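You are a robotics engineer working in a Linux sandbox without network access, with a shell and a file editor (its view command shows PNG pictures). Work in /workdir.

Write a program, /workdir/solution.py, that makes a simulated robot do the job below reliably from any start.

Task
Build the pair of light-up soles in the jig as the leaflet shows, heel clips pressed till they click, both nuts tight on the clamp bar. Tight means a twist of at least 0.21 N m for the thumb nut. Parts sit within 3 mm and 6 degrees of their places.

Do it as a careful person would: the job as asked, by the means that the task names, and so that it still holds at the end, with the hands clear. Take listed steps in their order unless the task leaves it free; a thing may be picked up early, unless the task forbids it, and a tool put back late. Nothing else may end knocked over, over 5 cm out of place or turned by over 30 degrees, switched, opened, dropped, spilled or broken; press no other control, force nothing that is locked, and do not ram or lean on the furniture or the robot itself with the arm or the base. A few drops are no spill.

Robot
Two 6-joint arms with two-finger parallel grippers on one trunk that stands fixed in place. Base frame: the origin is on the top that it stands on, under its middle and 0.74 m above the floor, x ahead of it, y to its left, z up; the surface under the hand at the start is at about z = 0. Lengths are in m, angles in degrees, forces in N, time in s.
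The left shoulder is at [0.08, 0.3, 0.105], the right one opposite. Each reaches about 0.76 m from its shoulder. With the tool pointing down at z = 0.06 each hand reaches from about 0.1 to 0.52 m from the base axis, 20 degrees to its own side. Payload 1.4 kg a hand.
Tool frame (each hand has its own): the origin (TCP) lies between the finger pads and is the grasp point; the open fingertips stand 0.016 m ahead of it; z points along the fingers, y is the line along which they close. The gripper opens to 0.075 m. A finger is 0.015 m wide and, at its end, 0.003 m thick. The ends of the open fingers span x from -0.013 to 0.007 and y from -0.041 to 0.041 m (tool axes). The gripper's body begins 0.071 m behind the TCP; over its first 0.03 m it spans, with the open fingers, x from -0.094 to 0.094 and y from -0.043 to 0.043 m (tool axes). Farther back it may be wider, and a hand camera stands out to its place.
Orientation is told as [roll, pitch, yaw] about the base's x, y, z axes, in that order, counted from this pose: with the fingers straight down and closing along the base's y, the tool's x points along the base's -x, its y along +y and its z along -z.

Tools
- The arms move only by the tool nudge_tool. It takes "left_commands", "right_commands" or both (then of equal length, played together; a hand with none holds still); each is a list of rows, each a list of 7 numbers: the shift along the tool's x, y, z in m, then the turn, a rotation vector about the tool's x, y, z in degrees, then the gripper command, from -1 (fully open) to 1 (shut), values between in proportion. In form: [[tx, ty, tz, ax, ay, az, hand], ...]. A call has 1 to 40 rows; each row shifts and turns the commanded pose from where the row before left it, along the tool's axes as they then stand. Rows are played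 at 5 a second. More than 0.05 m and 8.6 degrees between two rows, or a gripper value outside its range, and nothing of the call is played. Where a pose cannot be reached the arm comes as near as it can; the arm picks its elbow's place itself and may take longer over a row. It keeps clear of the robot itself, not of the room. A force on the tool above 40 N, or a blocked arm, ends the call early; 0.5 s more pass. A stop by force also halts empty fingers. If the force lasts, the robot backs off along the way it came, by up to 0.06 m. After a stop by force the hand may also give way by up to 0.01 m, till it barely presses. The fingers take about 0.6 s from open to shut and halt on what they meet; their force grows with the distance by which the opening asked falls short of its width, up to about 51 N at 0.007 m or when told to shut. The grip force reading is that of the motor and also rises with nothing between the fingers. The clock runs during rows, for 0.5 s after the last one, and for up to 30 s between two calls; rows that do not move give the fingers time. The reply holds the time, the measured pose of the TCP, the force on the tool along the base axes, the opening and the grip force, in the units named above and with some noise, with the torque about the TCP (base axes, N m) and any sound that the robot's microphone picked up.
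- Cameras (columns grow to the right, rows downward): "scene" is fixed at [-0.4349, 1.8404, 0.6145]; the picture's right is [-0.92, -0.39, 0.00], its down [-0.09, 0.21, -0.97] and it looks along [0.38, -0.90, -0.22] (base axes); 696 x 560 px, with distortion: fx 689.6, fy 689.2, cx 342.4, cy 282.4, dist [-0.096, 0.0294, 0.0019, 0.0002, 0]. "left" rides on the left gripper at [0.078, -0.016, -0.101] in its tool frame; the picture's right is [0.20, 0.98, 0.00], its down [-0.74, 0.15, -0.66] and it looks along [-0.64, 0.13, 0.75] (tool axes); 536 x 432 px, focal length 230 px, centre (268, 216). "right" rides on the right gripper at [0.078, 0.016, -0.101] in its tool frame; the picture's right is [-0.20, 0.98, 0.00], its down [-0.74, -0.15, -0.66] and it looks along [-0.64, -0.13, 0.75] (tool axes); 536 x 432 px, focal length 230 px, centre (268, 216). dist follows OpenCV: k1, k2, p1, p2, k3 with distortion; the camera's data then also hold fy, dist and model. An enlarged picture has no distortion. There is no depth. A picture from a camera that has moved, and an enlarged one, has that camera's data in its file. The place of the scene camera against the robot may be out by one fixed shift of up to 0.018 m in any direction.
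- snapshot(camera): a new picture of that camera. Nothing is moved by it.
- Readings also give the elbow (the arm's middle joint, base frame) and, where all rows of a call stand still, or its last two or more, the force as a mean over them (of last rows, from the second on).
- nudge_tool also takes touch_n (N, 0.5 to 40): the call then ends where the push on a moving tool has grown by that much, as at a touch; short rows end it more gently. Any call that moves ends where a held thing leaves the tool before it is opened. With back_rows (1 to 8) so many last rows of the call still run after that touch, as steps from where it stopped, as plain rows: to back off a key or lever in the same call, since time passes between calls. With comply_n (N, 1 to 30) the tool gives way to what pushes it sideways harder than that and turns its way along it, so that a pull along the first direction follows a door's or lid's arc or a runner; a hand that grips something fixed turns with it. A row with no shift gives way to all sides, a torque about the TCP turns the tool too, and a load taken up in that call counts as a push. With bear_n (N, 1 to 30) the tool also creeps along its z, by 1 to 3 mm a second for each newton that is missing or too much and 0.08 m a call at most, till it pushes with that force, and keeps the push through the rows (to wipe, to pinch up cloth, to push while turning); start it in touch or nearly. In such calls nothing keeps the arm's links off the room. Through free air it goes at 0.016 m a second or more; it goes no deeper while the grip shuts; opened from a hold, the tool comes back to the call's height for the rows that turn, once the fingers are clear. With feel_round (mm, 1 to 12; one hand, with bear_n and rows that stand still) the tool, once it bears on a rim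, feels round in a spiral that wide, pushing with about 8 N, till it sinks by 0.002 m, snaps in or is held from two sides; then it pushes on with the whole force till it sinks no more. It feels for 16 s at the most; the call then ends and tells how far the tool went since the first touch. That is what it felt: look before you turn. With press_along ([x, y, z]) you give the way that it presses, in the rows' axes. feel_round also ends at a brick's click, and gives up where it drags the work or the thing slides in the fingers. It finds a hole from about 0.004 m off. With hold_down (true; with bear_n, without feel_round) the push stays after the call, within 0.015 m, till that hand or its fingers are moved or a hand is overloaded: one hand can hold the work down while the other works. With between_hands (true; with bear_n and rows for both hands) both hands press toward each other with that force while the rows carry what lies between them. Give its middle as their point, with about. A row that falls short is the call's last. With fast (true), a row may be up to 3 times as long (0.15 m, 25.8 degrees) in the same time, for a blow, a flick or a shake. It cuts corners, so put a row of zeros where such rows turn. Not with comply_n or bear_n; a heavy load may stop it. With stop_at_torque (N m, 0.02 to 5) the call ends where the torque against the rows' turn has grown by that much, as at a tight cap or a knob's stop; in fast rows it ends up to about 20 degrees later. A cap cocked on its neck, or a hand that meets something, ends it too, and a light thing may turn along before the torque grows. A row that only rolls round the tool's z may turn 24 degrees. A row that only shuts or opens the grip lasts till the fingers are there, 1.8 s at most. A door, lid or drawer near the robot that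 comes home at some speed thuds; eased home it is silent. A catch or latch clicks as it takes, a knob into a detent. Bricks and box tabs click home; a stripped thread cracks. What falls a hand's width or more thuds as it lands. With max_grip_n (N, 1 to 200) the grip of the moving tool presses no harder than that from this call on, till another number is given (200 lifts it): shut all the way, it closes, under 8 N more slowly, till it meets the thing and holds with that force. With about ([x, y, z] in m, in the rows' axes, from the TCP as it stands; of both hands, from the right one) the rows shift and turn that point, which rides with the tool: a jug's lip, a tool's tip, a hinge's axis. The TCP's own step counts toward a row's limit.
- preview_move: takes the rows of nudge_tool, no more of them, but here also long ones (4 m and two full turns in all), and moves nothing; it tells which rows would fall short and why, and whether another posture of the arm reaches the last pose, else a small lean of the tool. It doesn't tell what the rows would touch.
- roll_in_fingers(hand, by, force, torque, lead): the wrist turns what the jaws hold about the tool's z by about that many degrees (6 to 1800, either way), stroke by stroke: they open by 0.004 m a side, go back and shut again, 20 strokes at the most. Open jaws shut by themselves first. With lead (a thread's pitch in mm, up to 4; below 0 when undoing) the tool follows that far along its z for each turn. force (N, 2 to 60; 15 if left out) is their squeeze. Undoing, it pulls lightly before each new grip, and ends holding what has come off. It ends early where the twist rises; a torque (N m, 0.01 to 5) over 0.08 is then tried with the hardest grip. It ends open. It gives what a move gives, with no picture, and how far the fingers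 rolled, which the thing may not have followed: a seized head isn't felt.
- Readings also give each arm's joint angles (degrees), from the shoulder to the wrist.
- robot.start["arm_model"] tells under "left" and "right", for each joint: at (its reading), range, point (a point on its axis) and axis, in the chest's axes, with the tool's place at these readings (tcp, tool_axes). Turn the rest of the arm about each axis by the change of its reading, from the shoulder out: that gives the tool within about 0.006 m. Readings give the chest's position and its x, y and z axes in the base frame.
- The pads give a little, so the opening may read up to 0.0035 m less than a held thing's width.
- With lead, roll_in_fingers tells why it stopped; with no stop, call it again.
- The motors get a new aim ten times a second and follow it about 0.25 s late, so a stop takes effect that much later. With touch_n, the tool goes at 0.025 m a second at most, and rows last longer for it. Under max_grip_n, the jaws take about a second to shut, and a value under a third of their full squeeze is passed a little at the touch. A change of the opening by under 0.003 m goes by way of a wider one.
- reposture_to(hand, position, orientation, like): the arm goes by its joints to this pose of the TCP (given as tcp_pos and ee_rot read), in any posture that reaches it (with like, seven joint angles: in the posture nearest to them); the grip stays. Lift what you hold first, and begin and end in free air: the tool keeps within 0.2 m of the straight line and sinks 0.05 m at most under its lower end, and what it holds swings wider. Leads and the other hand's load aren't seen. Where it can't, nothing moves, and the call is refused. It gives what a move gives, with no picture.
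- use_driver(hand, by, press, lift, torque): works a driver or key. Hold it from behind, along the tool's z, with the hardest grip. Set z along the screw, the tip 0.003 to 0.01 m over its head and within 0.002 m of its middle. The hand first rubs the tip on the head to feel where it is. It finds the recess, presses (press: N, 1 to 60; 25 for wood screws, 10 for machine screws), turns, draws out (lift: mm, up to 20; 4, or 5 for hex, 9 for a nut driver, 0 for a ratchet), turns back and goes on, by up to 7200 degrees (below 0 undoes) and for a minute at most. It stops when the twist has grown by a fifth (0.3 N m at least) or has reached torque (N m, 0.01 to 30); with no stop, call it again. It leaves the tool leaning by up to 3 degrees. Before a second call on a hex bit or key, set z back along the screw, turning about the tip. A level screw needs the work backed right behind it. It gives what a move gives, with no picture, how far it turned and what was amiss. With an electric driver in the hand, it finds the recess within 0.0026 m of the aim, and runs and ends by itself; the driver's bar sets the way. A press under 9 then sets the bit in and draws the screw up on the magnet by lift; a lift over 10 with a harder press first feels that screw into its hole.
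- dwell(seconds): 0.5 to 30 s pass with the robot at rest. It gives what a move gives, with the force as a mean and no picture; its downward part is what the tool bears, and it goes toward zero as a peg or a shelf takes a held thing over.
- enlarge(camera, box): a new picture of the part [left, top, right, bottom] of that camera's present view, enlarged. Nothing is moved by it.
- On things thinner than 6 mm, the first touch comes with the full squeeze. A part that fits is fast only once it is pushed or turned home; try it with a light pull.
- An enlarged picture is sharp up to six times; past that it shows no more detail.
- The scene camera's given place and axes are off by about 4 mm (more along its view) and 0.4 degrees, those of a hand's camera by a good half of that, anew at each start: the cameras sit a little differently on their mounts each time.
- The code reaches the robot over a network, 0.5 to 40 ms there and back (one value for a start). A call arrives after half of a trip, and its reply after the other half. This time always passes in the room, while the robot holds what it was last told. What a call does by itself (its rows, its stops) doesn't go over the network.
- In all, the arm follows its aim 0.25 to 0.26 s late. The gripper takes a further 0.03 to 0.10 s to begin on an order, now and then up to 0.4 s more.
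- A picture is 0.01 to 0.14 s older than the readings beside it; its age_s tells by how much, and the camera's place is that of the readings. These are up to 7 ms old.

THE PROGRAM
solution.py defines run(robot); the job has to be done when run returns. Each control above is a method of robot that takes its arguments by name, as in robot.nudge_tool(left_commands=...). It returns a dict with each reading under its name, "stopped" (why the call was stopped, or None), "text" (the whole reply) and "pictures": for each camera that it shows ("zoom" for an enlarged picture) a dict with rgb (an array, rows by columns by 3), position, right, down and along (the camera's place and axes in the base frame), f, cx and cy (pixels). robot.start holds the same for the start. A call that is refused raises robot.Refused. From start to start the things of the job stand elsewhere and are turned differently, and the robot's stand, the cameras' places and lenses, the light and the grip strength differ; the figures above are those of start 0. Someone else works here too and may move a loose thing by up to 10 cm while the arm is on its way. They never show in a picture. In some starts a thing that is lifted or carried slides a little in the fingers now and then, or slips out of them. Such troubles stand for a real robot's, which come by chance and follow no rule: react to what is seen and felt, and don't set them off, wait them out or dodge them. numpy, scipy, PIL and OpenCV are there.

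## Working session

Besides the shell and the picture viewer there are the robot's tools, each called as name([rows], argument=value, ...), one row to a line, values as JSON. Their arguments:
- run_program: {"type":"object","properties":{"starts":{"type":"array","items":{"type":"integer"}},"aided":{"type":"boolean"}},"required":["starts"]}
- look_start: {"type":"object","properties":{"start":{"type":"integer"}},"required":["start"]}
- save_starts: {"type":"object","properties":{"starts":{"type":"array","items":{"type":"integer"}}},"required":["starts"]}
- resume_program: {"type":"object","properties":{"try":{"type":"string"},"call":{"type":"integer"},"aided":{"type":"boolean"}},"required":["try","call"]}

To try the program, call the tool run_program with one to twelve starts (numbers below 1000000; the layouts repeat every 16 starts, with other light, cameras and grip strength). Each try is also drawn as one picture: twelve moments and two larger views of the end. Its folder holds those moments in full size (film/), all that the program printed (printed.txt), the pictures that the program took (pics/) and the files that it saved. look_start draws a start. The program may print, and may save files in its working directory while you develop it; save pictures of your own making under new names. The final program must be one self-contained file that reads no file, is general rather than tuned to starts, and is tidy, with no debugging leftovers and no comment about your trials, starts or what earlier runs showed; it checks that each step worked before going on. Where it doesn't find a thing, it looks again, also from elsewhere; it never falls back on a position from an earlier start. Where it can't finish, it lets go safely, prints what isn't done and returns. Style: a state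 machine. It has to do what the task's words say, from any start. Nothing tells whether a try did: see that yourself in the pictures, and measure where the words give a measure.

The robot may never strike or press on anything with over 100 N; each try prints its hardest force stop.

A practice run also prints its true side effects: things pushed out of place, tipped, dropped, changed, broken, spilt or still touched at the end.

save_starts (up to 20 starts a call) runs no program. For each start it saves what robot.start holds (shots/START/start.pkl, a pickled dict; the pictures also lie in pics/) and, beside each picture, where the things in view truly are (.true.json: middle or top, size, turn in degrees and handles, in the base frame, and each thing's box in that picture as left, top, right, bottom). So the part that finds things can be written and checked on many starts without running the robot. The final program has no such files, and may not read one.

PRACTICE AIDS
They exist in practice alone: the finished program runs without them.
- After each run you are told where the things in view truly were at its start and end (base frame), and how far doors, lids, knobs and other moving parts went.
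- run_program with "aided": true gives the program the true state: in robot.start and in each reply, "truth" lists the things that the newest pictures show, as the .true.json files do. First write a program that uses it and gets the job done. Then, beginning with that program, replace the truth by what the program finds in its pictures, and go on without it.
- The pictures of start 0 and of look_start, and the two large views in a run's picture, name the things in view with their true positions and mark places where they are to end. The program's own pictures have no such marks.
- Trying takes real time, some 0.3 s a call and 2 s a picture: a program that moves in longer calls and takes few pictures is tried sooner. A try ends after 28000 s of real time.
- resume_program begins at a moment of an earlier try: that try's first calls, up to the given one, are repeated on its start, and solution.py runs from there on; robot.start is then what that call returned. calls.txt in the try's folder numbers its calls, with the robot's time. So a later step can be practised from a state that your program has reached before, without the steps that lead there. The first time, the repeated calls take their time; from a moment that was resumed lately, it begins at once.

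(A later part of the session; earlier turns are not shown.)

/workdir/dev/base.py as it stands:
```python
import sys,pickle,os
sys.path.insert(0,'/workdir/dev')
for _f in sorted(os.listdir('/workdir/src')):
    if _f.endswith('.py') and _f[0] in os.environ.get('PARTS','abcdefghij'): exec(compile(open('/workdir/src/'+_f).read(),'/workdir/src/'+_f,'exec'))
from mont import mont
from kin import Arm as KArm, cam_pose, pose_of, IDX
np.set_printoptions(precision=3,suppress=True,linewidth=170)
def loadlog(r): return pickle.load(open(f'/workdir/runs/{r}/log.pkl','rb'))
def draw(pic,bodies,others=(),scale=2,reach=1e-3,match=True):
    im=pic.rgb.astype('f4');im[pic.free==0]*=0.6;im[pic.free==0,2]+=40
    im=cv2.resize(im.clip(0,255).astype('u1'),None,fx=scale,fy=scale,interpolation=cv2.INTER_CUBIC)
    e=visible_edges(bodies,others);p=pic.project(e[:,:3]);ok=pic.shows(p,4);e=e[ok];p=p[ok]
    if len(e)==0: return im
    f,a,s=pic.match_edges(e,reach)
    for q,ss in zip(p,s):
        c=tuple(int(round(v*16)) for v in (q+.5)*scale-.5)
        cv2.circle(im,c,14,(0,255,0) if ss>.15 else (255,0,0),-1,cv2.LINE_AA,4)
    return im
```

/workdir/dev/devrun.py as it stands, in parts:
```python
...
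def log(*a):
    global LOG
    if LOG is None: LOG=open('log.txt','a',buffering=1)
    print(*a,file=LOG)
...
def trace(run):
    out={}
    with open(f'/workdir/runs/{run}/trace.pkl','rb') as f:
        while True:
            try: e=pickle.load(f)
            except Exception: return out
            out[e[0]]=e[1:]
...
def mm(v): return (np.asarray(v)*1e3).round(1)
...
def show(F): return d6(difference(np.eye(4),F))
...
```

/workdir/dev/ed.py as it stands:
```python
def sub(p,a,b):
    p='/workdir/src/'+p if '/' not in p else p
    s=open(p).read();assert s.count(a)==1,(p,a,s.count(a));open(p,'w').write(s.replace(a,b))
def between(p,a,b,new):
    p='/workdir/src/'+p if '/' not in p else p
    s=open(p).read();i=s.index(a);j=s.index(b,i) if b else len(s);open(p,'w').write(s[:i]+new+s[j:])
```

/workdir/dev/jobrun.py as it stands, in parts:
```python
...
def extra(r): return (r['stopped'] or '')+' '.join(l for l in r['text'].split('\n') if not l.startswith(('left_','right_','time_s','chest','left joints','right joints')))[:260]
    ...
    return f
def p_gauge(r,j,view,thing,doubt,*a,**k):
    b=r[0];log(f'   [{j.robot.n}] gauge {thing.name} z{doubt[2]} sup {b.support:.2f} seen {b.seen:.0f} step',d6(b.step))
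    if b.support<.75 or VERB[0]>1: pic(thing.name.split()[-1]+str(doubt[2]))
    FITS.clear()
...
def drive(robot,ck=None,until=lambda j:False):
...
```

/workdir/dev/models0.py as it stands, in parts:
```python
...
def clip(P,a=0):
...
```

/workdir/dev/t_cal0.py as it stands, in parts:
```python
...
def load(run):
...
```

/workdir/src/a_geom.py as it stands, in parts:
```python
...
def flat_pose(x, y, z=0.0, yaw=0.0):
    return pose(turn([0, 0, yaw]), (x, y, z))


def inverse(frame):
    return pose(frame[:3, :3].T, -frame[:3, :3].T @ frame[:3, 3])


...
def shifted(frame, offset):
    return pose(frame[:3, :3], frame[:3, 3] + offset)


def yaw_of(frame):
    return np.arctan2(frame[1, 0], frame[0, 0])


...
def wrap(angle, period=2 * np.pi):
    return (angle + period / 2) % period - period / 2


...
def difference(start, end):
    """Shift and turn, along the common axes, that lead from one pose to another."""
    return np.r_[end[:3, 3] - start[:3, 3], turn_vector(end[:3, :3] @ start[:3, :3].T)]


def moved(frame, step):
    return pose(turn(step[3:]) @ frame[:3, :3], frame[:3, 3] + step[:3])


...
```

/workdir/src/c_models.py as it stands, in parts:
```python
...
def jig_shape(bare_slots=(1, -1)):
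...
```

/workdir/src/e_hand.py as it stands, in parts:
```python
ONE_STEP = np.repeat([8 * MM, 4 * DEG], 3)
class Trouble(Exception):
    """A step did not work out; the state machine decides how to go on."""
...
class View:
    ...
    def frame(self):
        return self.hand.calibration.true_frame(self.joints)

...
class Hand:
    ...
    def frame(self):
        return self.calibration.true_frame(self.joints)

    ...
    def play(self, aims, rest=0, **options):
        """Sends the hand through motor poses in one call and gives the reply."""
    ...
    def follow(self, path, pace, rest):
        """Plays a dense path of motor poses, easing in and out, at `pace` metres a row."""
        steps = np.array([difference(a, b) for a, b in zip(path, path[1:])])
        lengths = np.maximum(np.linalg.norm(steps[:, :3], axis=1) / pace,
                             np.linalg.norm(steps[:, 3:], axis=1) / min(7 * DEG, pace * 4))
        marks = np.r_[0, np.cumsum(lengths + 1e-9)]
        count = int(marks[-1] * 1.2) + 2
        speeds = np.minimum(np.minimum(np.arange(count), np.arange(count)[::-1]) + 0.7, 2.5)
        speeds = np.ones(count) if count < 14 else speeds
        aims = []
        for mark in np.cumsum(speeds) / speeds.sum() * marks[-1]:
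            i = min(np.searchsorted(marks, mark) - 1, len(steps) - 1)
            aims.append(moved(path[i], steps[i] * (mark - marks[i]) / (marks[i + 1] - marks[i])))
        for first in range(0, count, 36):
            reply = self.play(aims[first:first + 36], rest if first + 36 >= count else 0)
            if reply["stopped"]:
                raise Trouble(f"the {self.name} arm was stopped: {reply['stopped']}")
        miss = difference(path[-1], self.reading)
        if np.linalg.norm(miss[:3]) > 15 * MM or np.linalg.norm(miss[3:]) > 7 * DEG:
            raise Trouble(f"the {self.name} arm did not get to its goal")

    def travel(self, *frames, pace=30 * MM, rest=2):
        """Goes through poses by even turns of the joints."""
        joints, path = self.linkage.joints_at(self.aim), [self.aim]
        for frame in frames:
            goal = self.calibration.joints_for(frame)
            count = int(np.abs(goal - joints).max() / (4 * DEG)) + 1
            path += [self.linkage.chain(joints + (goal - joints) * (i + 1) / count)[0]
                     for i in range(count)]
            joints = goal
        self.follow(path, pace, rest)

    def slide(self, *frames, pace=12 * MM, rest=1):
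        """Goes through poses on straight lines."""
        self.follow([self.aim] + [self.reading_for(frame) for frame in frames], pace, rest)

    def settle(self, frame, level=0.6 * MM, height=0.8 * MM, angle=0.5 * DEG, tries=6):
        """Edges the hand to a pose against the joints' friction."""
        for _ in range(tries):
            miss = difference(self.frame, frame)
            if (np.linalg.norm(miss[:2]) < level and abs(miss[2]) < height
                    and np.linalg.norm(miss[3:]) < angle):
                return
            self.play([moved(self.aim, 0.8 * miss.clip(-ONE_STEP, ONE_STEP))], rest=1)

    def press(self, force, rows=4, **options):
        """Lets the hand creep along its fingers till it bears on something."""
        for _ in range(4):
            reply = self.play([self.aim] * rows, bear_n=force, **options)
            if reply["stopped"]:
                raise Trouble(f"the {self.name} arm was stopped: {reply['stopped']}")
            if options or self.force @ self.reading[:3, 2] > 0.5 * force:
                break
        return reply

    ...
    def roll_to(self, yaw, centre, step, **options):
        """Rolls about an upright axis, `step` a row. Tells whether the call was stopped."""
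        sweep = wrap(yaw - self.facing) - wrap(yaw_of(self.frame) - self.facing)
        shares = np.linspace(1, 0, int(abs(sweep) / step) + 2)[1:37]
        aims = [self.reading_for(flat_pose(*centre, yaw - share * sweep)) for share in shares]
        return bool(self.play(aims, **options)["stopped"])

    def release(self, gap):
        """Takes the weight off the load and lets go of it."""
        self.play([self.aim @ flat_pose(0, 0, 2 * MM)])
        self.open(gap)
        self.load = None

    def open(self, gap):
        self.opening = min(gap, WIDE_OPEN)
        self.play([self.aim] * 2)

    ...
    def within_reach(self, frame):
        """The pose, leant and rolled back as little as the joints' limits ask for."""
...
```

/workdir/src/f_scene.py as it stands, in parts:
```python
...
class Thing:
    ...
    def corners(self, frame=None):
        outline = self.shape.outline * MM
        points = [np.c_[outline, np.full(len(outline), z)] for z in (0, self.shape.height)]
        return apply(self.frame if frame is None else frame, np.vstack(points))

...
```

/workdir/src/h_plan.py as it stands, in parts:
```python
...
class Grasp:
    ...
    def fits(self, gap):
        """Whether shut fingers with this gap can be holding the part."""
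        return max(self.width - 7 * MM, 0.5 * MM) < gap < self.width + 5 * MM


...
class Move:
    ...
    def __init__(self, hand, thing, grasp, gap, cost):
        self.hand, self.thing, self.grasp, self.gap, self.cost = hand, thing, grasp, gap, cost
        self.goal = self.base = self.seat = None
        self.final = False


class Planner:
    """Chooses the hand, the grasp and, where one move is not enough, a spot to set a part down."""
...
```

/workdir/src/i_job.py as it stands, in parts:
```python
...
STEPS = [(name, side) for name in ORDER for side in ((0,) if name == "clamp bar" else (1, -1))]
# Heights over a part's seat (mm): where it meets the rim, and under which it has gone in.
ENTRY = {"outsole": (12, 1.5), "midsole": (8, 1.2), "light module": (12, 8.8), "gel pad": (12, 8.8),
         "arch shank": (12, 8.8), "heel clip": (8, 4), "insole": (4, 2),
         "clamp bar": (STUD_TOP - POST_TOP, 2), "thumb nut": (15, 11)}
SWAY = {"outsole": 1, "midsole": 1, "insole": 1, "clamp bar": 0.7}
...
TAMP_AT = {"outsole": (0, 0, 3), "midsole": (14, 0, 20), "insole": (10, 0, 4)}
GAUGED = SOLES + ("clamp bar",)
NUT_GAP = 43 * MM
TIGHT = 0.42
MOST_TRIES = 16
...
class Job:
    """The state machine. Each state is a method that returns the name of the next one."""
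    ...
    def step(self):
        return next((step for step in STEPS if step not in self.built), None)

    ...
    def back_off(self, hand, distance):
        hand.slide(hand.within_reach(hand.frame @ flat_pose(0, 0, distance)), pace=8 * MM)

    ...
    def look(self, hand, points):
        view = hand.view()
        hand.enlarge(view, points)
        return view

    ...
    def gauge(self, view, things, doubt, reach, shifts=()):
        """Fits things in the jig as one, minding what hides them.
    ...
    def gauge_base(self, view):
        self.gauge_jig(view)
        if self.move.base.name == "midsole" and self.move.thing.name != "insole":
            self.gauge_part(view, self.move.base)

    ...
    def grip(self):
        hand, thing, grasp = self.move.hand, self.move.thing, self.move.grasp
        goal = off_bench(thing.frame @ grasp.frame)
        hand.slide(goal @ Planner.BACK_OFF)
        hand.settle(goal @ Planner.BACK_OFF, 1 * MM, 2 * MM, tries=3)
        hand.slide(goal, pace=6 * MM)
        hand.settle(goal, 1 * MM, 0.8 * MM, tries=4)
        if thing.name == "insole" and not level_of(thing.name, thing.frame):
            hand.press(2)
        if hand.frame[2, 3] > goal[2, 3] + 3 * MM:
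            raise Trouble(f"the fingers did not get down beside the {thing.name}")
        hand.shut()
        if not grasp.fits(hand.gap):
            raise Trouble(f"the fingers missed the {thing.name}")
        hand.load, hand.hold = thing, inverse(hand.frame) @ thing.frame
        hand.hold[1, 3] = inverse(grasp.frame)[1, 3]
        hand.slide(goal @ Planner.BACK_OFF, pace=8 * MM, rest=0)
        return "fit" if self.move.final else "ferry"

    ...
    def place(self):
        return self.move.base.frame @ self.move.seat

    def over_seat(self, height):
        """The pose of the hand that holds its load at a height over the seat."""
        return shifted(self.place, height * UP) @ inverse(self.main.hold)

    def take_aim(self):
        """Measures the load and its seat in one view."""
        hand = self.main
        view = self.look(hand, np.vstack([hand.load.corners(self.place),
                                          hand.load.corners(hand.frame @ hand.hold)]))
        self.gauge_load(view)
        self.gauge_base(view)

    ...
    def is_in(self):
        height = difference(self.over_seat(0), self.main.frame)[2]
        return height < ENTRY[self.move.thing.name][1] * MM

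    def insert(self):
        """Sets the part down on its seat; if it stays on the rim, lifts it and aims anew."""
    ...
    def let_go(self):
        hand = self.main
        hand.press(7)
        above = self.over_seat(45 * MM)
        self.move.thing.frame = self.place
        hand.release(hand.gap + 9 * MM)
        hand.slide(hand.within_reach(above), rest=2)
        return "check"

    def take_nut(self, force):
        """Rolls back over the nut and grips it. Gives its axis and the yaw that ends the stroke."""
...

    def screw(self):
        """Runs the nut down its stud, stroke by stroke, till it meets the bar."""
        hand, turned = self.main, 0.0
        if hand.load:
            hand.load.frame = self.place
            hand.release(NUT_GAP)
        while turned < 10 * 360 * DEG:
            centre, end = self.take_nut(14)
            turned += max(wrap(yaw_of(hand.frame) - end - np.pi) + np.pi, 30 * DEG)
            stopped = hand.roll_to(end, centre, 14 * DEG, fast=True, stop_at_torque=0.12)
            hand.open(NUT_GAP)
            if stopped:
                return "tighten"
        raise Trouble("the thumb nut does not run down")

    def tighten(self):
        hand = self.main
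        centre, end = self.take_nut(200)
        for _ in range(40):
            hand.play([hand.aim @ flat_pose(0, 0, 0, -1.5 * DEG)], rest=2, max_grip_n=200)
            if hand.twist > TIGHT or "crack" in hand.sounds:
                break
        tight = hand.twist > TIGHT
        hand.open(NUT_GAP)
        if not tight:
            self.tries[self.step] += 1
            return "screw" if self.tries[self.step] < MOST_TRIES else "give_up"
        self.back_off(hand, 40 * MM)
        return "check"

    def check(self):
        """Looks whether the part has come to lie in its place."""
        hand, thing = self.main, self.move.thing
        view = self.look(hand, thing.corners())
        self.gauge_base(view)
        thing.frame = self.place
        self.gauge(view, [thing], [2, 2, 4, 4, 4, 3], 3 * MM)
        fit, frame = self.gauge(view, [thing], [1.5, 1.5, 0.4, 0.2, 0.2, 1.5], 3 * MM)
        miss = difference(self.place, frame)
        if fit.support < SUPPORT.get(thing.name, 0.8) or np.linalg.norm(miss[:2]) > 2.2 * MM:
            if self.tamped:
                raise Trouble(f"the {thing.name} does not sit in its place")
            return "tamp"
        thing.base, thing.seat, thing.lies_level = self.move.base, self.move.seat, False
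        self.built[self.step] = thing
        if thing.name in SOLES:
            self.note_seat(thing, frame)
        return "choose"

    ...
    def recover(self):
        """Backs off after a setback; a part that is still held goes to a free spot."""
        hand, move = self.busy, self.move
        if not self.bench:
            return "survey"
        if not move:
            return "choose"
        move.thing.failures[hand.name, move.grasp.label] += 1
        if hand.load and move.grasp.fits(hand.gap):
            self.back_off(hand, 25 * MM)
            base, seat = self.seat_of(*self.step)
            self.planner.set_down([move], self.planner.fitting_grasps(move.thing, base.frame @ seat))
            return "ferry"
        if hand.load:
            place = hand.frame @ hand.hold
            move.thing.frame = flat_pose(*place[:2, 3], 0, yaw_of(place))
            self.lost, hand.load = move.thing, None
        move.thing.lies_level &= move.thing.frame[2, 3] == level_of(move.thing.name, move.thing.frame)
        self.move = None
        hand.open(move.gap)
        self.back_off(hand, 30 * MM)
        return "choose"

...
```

```bash
cd /workdir/dev; python3 - <<'E'
from devrun import *
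for run,h,a,b in(('027_start57','left',769,775),('027_start58','right',444,451),('027_start59','left',595,605)):
    tr=trace(run);print(run)
    for n in range(a,b+1):
        c,kw,r=tr[n]
        if c=='nudge_tool': print(n,len(kw[h+'_commands']),mm(np.sum(kw[h+'_commands'],0)[:3]),mm(r[h+'_tcp_pos']),r[h+'_ft_force'],r[h+'_joint angles'],'reach' in r['text'])
E
```

```text
027_start57
769 5 [-2.4 -0.  27.4] [541.1 166.3  45.3] [4.0, -0.6, -0.4] [20.6, 51.0, 0.0, 49.6, 76.3, 90.3, -100.1] False
770 2 [-0.7  0.7 -2.5] [541.7 164.6  46.9] [1.7, -0.3, -0.7] [20.8, 50.7, 0.0, 50.0, 75.8, 90.3, -99.9] False
771 6 [ 0.1 -1.7 18.8] [541.7 165.1  29.2] [1.4, -0.6, -0.4] [20.7, 50.4, 0.0, 54.4, 71.6, 90.3, -99.9] False
772 2 [-0.2 -0.2 -1.2] [540.9 164.4  29.5] [4.6, -1.5, 0.1] [20.9, 50.1, 0.0, 55.0, 71.3, 90.6, -100.1] False
773 2 [ 0.6  0.  -0.9] [540.4 165.9  29. ] [1.2, 0.2, 0.8] [20.8, 50.0, 0.0, 55.2, 71.2, 90.6, -100.1] False
774 2 [-0.2  1.  -1.2] [541.4 165.3  32.5] [0.3, 0.1, -0.1] [20.8, 50.0, 0.0, 54.6, 71.6, 90.6, -100.1] False
775 2 [-0.3 -0.1  1.4] [542.2 164.1  34.2] [-1.5, 0.5, -0.2] [20.7, 50.0, 0.0, 54.1, 71.9, 90.2, -100.1] False
027_start58
444 5 [ 0.1 -1.6 25.9] [ 533.5 -549.8   41. ] [-0.6, 0.5, -0.8] [-26.9, 54.7, 0.0, 43.9, 59.6, 94.8, 7.4] False
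445 2 [-0.3 -1.8 -1.3] [ 532.4 -551.1   37.8] [-0.8, 0.3, 0.2] [-26.9, 54.6, 0.0, 44.9, 58.8, 95.4, 7.5] False
446 2 [-1.4 -0.6 -3.6] [ 532.4 -551.6   42.1] [-0.4, 0.0, -0.2] [-27.0, 54.5, 0.0, 44.1, 59.5, 95.4, 7.5] False
447 7 [ 1.5  0.9 20.1] [ 537.7 -554.6   27.6] [-0.2, -0.4, 0.7] [-27.0, 56.0, 0.0, 44.7, 57.0, 95.4, 7.5] False
448 2 [ 0.6 -1.   1.2] [ 537.7 -557.    25.2] [-1.3, 1.1, -0.4] [-27.4, 56.8, 0.0, 43.7, 57.5, 94.7, 7.3] False
449 2 [ 0.9  0.4 -1.1] [ 535.7 -555.9   23.6] [0.0, 0.6, -0.8] [-27.3, 56.8, 0.0, 44.0, 57.8, 95.0, 7.3] False
450 2 [-1.3  0.6 -1.5] [ 535.6 -555.4   22.8] [-4.6, 1.1, -0.8] [-27.3, 56.4, 0.0, 44.9, 57.1, 95.0, 7.4] False
451 2 [-1.8  0.3 -2. ] [ 538.2 -556.8   29.7] [2.1, -2.0, -0.1] [-27.3, 56.4, 0.0, 43.5, 57.8, 95.0, 7.4] False
027_start59
595 5 [-0.8 -2.3 24.1] [513.3 633.8  45.2] [-0.5, 0.4, 0.6] [-47.7, 64.8, 0.0, 32.4, 73.7, 64.4, 103.3] False
596 2 [1.1 1.  0.4] [513.2 631.6  40.5] [0.0, 0.0, -0.3] [-47.5, 65.0, 0.0, 33.0, 73.6, 64.4, 103.5] False
597 2 [ 2.  -0.8 -3.2] [515.7 632.8  50.7] [-0.8, -1.6, 0.8] [-47.4, 65.3, 0.0, 30.1, 75.1, 64.4, 103.6] False
598 2 [-2.6  1.7  3.4] [513.3 630.9  39.3] [1.2, 0.9, 0.3] [-47.5, 66.4, 0.0, 30.5, 75.3, 64.2, 103.2] False
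599 6 [ 1. -1. 16.] [522.6 629.4  34.5] [0.4, 0.7, 0.9] [-46.8, 65.9, 0.0, 33.0, 71.5, 63.9, 104.0] False
600 2 [-2.1  1.7  3.4] [523.4 629.2  34. ] [-0.1, 0.8, 2.7] [-46.7, 64.2, 0.0, 36.6, 68.8, 63.9, 104.5] False
601 2 [-2.4  1.6  2.7] [523.2 629.   33.8] [-2.3, -3.4, 0.4] [-46.7, 65.1, 0.0, 34.8, 70.2, 64.0, 104.5] False
602 2 [-2.3  1.5  2.6] [523.5 629.   33.1] [-3.3, -3.1, 1.7] [-46.6, 65.3, 0.0, 34.4, 70.4, 64.1, 104.5] False
603 2 [-2.3  1.6  2. ] [523.2 629.   32.9] [-3.7, -2.8, 1.8] [-46.6, 65.9, 0.0, 33.3, 71.2, 64.2, 104.0] False
604 2 [-0. -0. -0.] [523.1 629.2  33.3] [-0.7, -0.8, 2.2] [-46.7, 65.8, 0.0, 33.3, 71.2, 64.2, 103.9] False
605 8 [  3.6  -3.3 -34.3] [507.7 630.9  42.4] [0.2, 0.1, 0.1] [-47.9, 63.0, 0.0, 36.3, 72.4, 64.6, 102.4] False
```

```bash
cd /workdir/dev; python3 - <<'E'
from ed import *
between('e_hand.py','        miss = difference(path[-1], self.reading)','    def travel','''        if not self.is_near(path[-1]) and np.linalg.norm(self.force) < 8:
            miss = difference(self.reading, path[-1]).clip(-2 * ONE_STEP, 2 * ONE_STEP)
            self.play([moved(self.aim, miss / 2), moved(self.aim, miss)], rest=2)
        if not self.is_near(path[-1]):
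            raise Trouble(f"the {self.name} arm did not get to its goal")

    def is_near(self, aim):
        miss = difference(aim, self.reading)
        return np.linalg.norm(miss[:3]) < 15 * MM and np.linalg.norm(miss[3:]) < 7 * DEG

''')
between('e_hand.py','    def settle(','    def press(','''    def settle(self, frame, level, height, angle=0.5 * DEG, tries=6):
        """Edges the hand to a pose against the joints' friction, asking less with each try."""
        for leeway in 1 + np.arange(tries) / 5:
            miss = difference(self.frame, frame)
            errors = np.linalg.norm(miss[:2]), abs(miss[2]), np.linalg.norm(miss[3:])
            if np.all(errors < leeway * np.array([level, height, angle])):
                return
            self.play([moved(self.aim, 0.8 * miss.clip(-ONE_STEP, ONE_STEP))], rest=1)

''')
sub('i_job.py','hand.settle(goal, 1 * MM, 0.8 * MM, tries=4)','hand.settle(goal, 1 * MM, 0.8 * MM, tries=9)')
sub('i_job.py','GAUGED = SOLES + ("clamp bar",)','GAUGED = ("outsole", "midsole", "clamp bar")')
sub('i_job.py','''        if thing.name in SOLES:
            self.note_seat''','''        if thing.name in GAUGED:
            self.note_seat''')
sub('i_job.py','''        self.move.thing.frame = self.place
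        hand.release(hand.gap + 9 * MM)
''','''        self.move.thing.frame = self.place
        if hand.load.name == "outsole":
            self.bench.jig.shape = jig_shape(bare_slots=(-1,) if hand.load.side > 0 else ())
        hand.release(hand.gap + 9 * MM)
''')
between('i_job.py','    def screw(self):','    def check(self)','''    def screw(self):
        """Runs the nut down its stud, stroke by stroke, till it meets the bar."""
        hand, turned = self.main, 0.0
        if hand.load:
            hand.load.frame, self.move.on_stud = self.place, True
            hand.release(NUT_GAP)
        while turned < 10 * 360 * DEG:
            centre, end = self.take_nut(28)
            turned += max(wrap(yaw_of(hand.frame) - end - np.pi) + np.pi, 30 * DEG)
            stopped = hand.roll_to(end, centre, 14 * DEG, fast=True, stop_at_torque=0.12)
            self.open_off_nut()
            if stopped:
                return "tighten"
        raise Trouble("the thumb nut does not run down")

    def open_off_nut(self):
        if not self.move.grasp.fits(self.main.gap):
            raise Trouble("the fingers slid off the thumb nut")
        self.main.open(NUT_GAP)

    def tighten(self):
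        """Turns the nut on with the hardest grip till it answers twice with enough twist."""
        hand, twists = self.main, [0.0, 0.0]
        self.take_nut(200)
        while min(twists[-2:]) < TIGHT and len(twists) < 40 and self.move.grasp.fits(hand.gap):
            hand.play([hand.aim @ flat_pose(0, 0, 0, -1.5 * DEG)], rest=2, max_grip_n=200)
            twists.append(hand.twist)
        self.open_off_nut()
        if min(twists[-2:]) < TIGHT:
            self.tries[self.step] += 1
            return "screw" if self.tries[self.step] < MOST_TRIES else "give_up"
        self.back_off(hand, 40 * MM)
        return "check"

    def find_nut(self):
        """Looks whether a nut that the fingers have lost is still on its stud."""
        hand, nut = self.main, self.move.thing
        above = flat_pose(*self.place[:3, 3] + 50 * MM * UP, hand.facing)
        hand.slide(hand.within_reach(above), rest=2)
        view = self.look(hand, nut.corners(self.place))
        self.gauge_base(view)
        nut.frame = shifted(self.place, 4 * MM * UP)
        if self.gauge(view, [nut], [1, 1, 4, 1, 1, 1], 5 * MM)[0].support < 0.6:
            self.lost, self.move = nut, None
            return "search"
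        goal = flat_pose(*self.place[:3, 3] + 8 * MM * UP, hand.facing)
        hand.slide(goal @ Planner.BACK_OFF)
        hand.settle(goal @ Planner.BACK_OFF, 1.5 * MM, 2 * MM, 1.5 * DEG)
        hand.slide(goal, pace=6 * MM)
        return "screw"

''')
sub('i_job.py','''        move.thing.failures[hand.name, move.grasp.label] += 1
        if hand.load and''','''        if move.on_stud:
            hand.open(NUT_GAP)
            self.back_off(hand, 35 * MM)
            return "find_nut"
        move.thing.failures[hand.name, move.grasp.label] += 1
        if hand.load and''')
sub('h_plan.py','self.final = False\n\n','self.final = self.on_stud = False\n\n')
sub('i_job.py','"light module": (12, 8.8), "gel pad": (12, 8.8),\n         "arch shank": (12, 8.8)','"light module": (12, 9.8), "gel pad": (12, 9.8),\n         "arch shank": (12, 9.8)')
sub('i_job.py','"insole": (4, 2)','"insole": (4, 2.7)')
sub('i_job.py','"thumb nut": (15, 11)','"thumb nut": (16, 11.5)')
sub('i_job.py','TIGHT = 0.42','TIGHT = 0.4')
sub('/workdir/dev/jobrun.py','''def p_gauge(r,j,view,thing,doubt,*a,**k):
    b=r[0];''','''def p_gauge(r,j,view,things,doubt,*a,**k):
    thing=things[0];b=r[0];LAST[0]=b.all;''')
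E
cat > x_feel.py <<'E'
from jobrun import *
base.STEPS[:]=[('outsole',1),('midsole',1),('gel pad',1),('clamp bar',0),('thumb nut',1),('thumb nut',-1)]
def spiral(hand,r0,r1,turns,force,n=10):
    a=np.arange(turns*n+1)*2*np.pi/n;r=np.linspace(r0,r1,len(a))
    hand.play([moved(hand.aim,[ri*np.cos(ai)*MM,ri*np.sin(ai)*MM,0,0,0,0]) for ai,ri in zip(a,r)]+[hand.aim],bear_n=force)
def experiment(job,offs):
    robot=job.robot;VERB[0]=0
    hand=job.main;name=job.move.thing.name;entry=ENTRY[name][0]*MM
    def z():
        rel=show(inverse(job.place)@hand.frame@hand.hold);rel[:3]=flat_pose(0,0,0,yaw_of(job.place)-yaw_of(hand.frame))[:3,:3]@rel[:3];return rel
    for off in offs:
        for method in ('feel4','sp4','sp2'):
            hand.settle(shifted(job.over_seat(entry+2*MM),hand.frame[:3,:3]@np.r_[off,0]*MM),.4*MM,1.2*MM,.3*DEG)
            t0=robot.t;hand.press(3);a=z();txt=''
            if not job.is_in():
                if method=='feel4': r=hand.play([hand.aim]*3,bear_n=5,feel_round=4);txt=extra(r)
                else: spiral(hand,1.5,4.5,3,int(method[2]))
            b=z();hand.press(4);c=z()
            log('RES',name,off,method,a[:3],b[:3],c[:3],f'{robot.t-t0:.0f}s',txt)
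            hand.slide(shifted(hand.frame,(entry+4*MM-c[2]*MM)*UP),pace=3*MM,rest=2)
            hand.settle(job.over_seat(entry+3*MM),.6*MM,1.5*MM,.3*DEG,tries=3)
            job.take_aim()
    VERB[0]=1
o=Job.insert;DONE=[]
def ins(job):
    if job.step[0] in('gel pad','thumb nut') and job.step not in DONE:
        DONE.append(job.step);experiment(job,([2,0],[-2,0],[0,2],[-1.5,-1.5]) if job.step[1]>0 else ([1.5,1.5],[0,-2]))
    return o(job)
Job.insert=ins
E
cat > ../solution.py <<'E'
import sys
sys.path.insert(0,'/workdir/dev')
from x_feel import *
def run(robot):
    drive(robot)
E
cd ..; python3 -c "import solution"
```

```text
(no output)
```

run_program(starts=[64,65,66,67])

```text
start 64: the program ran to its end; ended at 1487 s after 1017 calls; force stops 0; side effects: none; picture: runs/028_start64/film.png
truly, at the start (base frame, m): lilac outsole middle [0.305, -0.354, 0.006], turned -86.0 degrees; white midsole middle [0.184, 0.166, 0.012], turned -92.0 degrees; light module middle [0.473, 0.02, 0.006], turned -175.0 degrees; arch shank middle [0.345, 0.146, 0.006], turned -118.0 degrees; gel pad middle [0.519, 0.146, 0.006], turned 153.0 degrees; pink insole middle [0.256, 0.271, 0.02], turned -98.0 degrees; lilac outsole middle [0.305, 0.054, 0.006], turned -93.0 degrees; white midsole middle [0.244, -0.461, 0.012], turned -93.0 degrees; arch shank middle [0.455, -0.421, 0.006], turned -66.0 degrees; gel pad middle [0.478, -0.483, 0.006], turned 105.0 degrees; pink insole middle [0.289, -0.556, 0.02], turned -90.0 degrees; clamp bar middle [0.476, -0.164, 0.006], turned -88.0 degrees; heel clip middle [0.617, 0.19, 0.01], turned -173.0 degrees; thumb nut middle [0.395, 0.238, 0.008], turned -64.0 degrees; heel clip middle [0.376, -0.463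, 0.01], turned 93.0 degrees; thumb nut middle [0.474, -0.34, 0.008], turned -61.0 degrees
truly, at the end (base frame, m): lilac outsole middle [0.329, -0.096, 0.018], turned -90.0 degrees; white midsole middle [0.329, -0.097, 0.027], turned -90.0 degrees; light module middle [0.473, 0.02, 0.006], turned -175.0 degrees; arch shank middle [0.345, 0.146, 0.006], turned -118.0 degrees; pink insole middle [0.256, 0.271, 0.02], turned -98.0 degrees; lilac outsole middle [0.305, 0.054, 0.006], turned -93.0 degrees; white midsole middle [0.244, -0.461, 0.012], turned -93.0 degrees; light module middle [0.423, -0.654, 0.006], turned 19.0 degrees; arch shank middle [0.455, -0.421, 0.006], turned -66.0 degrees; gel pad middle [0.478, -0.483, 0.006], turned 105.0 degrees; pink insole middle [0.289, -0.556, 0.02], turned -90.0 degrees; clamp bar middle [0.366, -0.151, 0.046], turned -90.0 degrees; heel clip middle [0.617, 0.19, 0.01], turned -173.0 degrees; thumb nut middle [0.365, -0.028, 0.06], turned 6.0 degrees; heel clip middle [0.376, -0.463, 0.01], turned 93.0 degrees; thumb nut middle [0.365, -0.272, 0.06], turned 10.0 degrees
Both soles are built and clamped.

start 65: the program ran to its end; ended at 1402 s after 921 calls; force stops 0; side effects: none; picture: runs/028_start65/film.png
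truly, at the start (base frame, m): lilac outsole middle [0.255, 0.046, 0.006], turned -86.0 degrees; white midsole middle [0.266, 0.561, 0.012], turned -86.0 degrees; light module middle [0.504, 0.498, 0.006], turned 60.0 degrees; arch shank middle [0.405, 0.551, 0.006], turned -102.0 degrees; gel pad middle [0.494, 0.755, 0.006], turned 21.0 degrees; pink insole middle [0.333, 0.658, 0.02], turned -87.0 degrees; lilac outsole middle [0.255, 0.454, 0.006], turned -93.0 degrees; white midsole middle [0.211, -0.061, 0.012], turned -99.0 degrees; light module middle [0.381, 0.077, 0.006], turned -158.0 degrees; arch shank middle [0.401, 0.005, 0.006], turned -85.0 degrees; gel pad middle [0.42, 0.135, 0.006], turned -165.0 degrees; pink insole middle [0.191, -0.189, 0.02], turned -70.0 degrees; clamp bar middle [0.479, 0.09, 0.006], turned 92.0 degrees; heel clip middle [0.547, 0.659, 0.01], turned -70.0 degrees; thumb nut middle [0.426, 0.412, 0.008], turned -33.0 degrees; heel clip middle [0.346, -0.25, 0.01], turned 1.0 degrees
truly, at the end (base frame, m): lilac outsole middle [0.28, 0.304, 0.018], turned -91.0 degrees; white midsole middle [0.28, 0.304, 0.027], turned -91.0 degrees; light module middle [0.504, 0.498, 0.006], turned 60.0 degrees; arch shank middle [0.405, 0.551, 0.006], turned -102.0 degrees; pink insole middle [0.333, 0.658, 0.02], turned -87.0 degrees; lilac outsole middle [0.255, 0.454, 0.006], turned -93.0 degrees; white midsole middle [0.211, -0.061, 0.012], turned -99.0 degrees; light module middle [0.381, 0.077, 0.006], turned -158.0 degrees; arch shank middle [0.401, 0.005, 0.006], turned -85.0 degrees; pink insole middle [0.191, -0.189, 0.02], turned -70.0 degrees; clamp bar middle [0.316, 0.251, 0.046], turned 90.0 degrees; heel clip middle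 [0.547, 0.659, 0.01], turned -70.0 degrees; thumb nut middle [0.315, 0.372, 0.06], turned -75.0 degrees; heel clip middle [0.346, -0.25, 0.01], turned 1.0 degrees; thumb nut middle [0.315, 0.128, 0.06], turned 119.0 degrees; insole rest middle [0.333, 0.657, 0.009], turned -87.0 degrees
insert: the thumb nut does not go in
Both soles are built and clamped.

start 66: the program ran to its end; ended at 1290 s after 782 calls; force stops 0; side effects: none; picture: runs/028_start66/film.png
truly, at the start (base frame, m): lilac outsole middle [0.255, 0.046, 0.006], turned -86.0 degrees; white midsole middle [0.236, 0.552, 0.012], turned -88.0 degrees; light module middle [0.488, 0.491, 0.006], turned 179.0 degrees; arch shank middle [0.47, 0.405, 0.006], turned -60.0 degrees; gel pad middle [0.344, 0.657, 0.006], turned 131.0 degrees; pink insole middle [0.181, 0.69, 0.02], turned -88.0 degrees; lilac outsole middle [0.264, 0.461, 0.006], turned -89.0 degrees; white midsole middle [0.246, -0.055, 0.012], turned -87.0 degrees; light module middle [0.453, 0.0, 0.006], turned -117.0 degrees; arch shank middle [0.375, -0.039, 0.006], turned -103.0 degrees; gel pad middle [0.493, -0.069, 0.006], turned 123.0 degrees; pink insole middle [0.197, -0.16, 0.02], turned -81.0 degrees; clamp bar middle [0.448, 0.226, 0.006], turned -87.0 degrees; heel clip middle [0.339, 0.762, 0.01], turned 12.0 degrees; thumb nut middle [0.55, 0.526, 0.008], turned -130.0 degrees; heel clip middle [0.381, -0.209, 0.01], turned 79.0 degrees
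truly, at the end (base frame, m): lilac outsole middle [0.281, 0.305, 0.018], turned -90.0 degrees; white midsole middle [0.281, 0.305, 0.027], turned -89.0 degrees; light module middle [0.488, 0.491, 0.006], turned 179.0 degrees; arch shank middle [0.47, 0.405, 0.006], turned -60.0 degrees; pink insole middle [0.181, 0.69, 0.02], turned -88.0 degrees; lilac outsole middle [0.264, 0.461, 0.006], turned -89.0 degrees; white midsole middle [0.246, -0.055, 0.012], turned -87.0 degrees; light module middle [0.453, 0.0, 0.006], turned -117.0 degrees; gel pad middle [0.493, -0.069, 0.006], turned 123.0 degrees; pink insole middle [0.197, -0.16, 0.02], turned -81.0 degrees; clamp bar middle [0.315, 0.25, 0.046], turned 90.0 degrees; heel clip middle [0.339, 0.762, 0.01], turned 12.0 degrees; thumb nut middle [0.315, 0.372, 0.06], turned -177.0 degrees; heel clip middle [0.381, -0.209, 0.01], turned 79.0 degrees; thumb nut middle [0.315, 0.128, 0.06], turned -106.0 degrees; insole rest middle [0.181, 0.69, 0.009], turned -88.0 degrees
Both soles are built and clamped.

start 67: the program ran to its end; ended at 1342 s after 835 calls; force stops 0; side effects: none; picture: runs/028_start67/film.png
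truly, at the start (base frame, m): lilac outsole middle [0.255, -0.354, 0.006], turned -86.0 degrees; white midsole middle [0.191, 0.156, 0.012], turned -97.0 degrees; light module middle [0.458, 0.151, 0.006], turned -146.0 degrees; arch shank middle [0.337, 0.134, 0.006], turned -74.0 degrees; gel pad middle [0.569, 0.188, 0.006], turned 30.0 degrees; pink insole middle [0.225, 0.3, 0.02], turned -122.0 degrees; lilac outsole middle [0.231, 0.055, 0.006], turned -93.0 degrees; white midsole middle [0.222, -0.456, 0.012], turned -86.0 degrees; light module middle [0.454, -0.388, 0.006], turned 79.0 degrees; arch shank middle [0.355, -0.428, 0.006], turned -76.0 degrees; gel pad middle [0.45, -0.622, 0.006], turned 121.0 degrees; pink insole middle [0.206, -0.579, 0.02], turned -75.0 degrees; clamp bar middle [0.45, -0.196, 0.006], turned -103.0 degrees; heel clip middle [0.377, 0.223, 0.01], turned 6.0 degrees; thumb nut middle [0.422, 0.345, 0.008], turned 110.0 degrees; heel clip middle [0.353, -0.613, 0.01], turned -101.0 degrees
truly, at the end (base frame, m): lilac outsole middle [0.279, -0.095, 0.018], turned -89.0 degrees; white midsole middle [0.279, -0.095, 0.027], turned -89.0 degrees; light module middle [0.458, 0.151, 0.006], turned -146.0 degrees; arch shank middle [0.271, 0.124, 0.006], turned -77.0 degrees; pink insole middle [0.225, 0.3, 0.02], turned -122.0 degrees; lilac outsole middle [0.231, 0.055, 0.006], turned -93.0 degrees; white midsole middle [0.222, -0.456, 0.012], turned -86.0 degrees; light module middle [0.454, -0.388, 0.006], turned 79.0 degrees; arch shank middle [0.355, -0.428, 0.006], turned -76.0 degrees; gel pad middle [0.45, -0.622, 0.006], turned 121.0 degrees; pink insole middle [0.206, -0.579, 0.02], turned -75.0 degrees; clamp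 bar middle [0.314, -0.15, 0.046], turned -90.0 degrees; heel clip middle [0.377, 0.223, 0.01], turned 6.0 degrees; thumb nut middle [0.315, -0.028, 0.06], turned 87.0 degrees; heel clip middle [0.353, -0.613, 0.01], turned -101.0 degrees; thumb nut middle [0.315, -0.272, 0.06], turned 5.0 degrees
Both soles are built and clamped.
```

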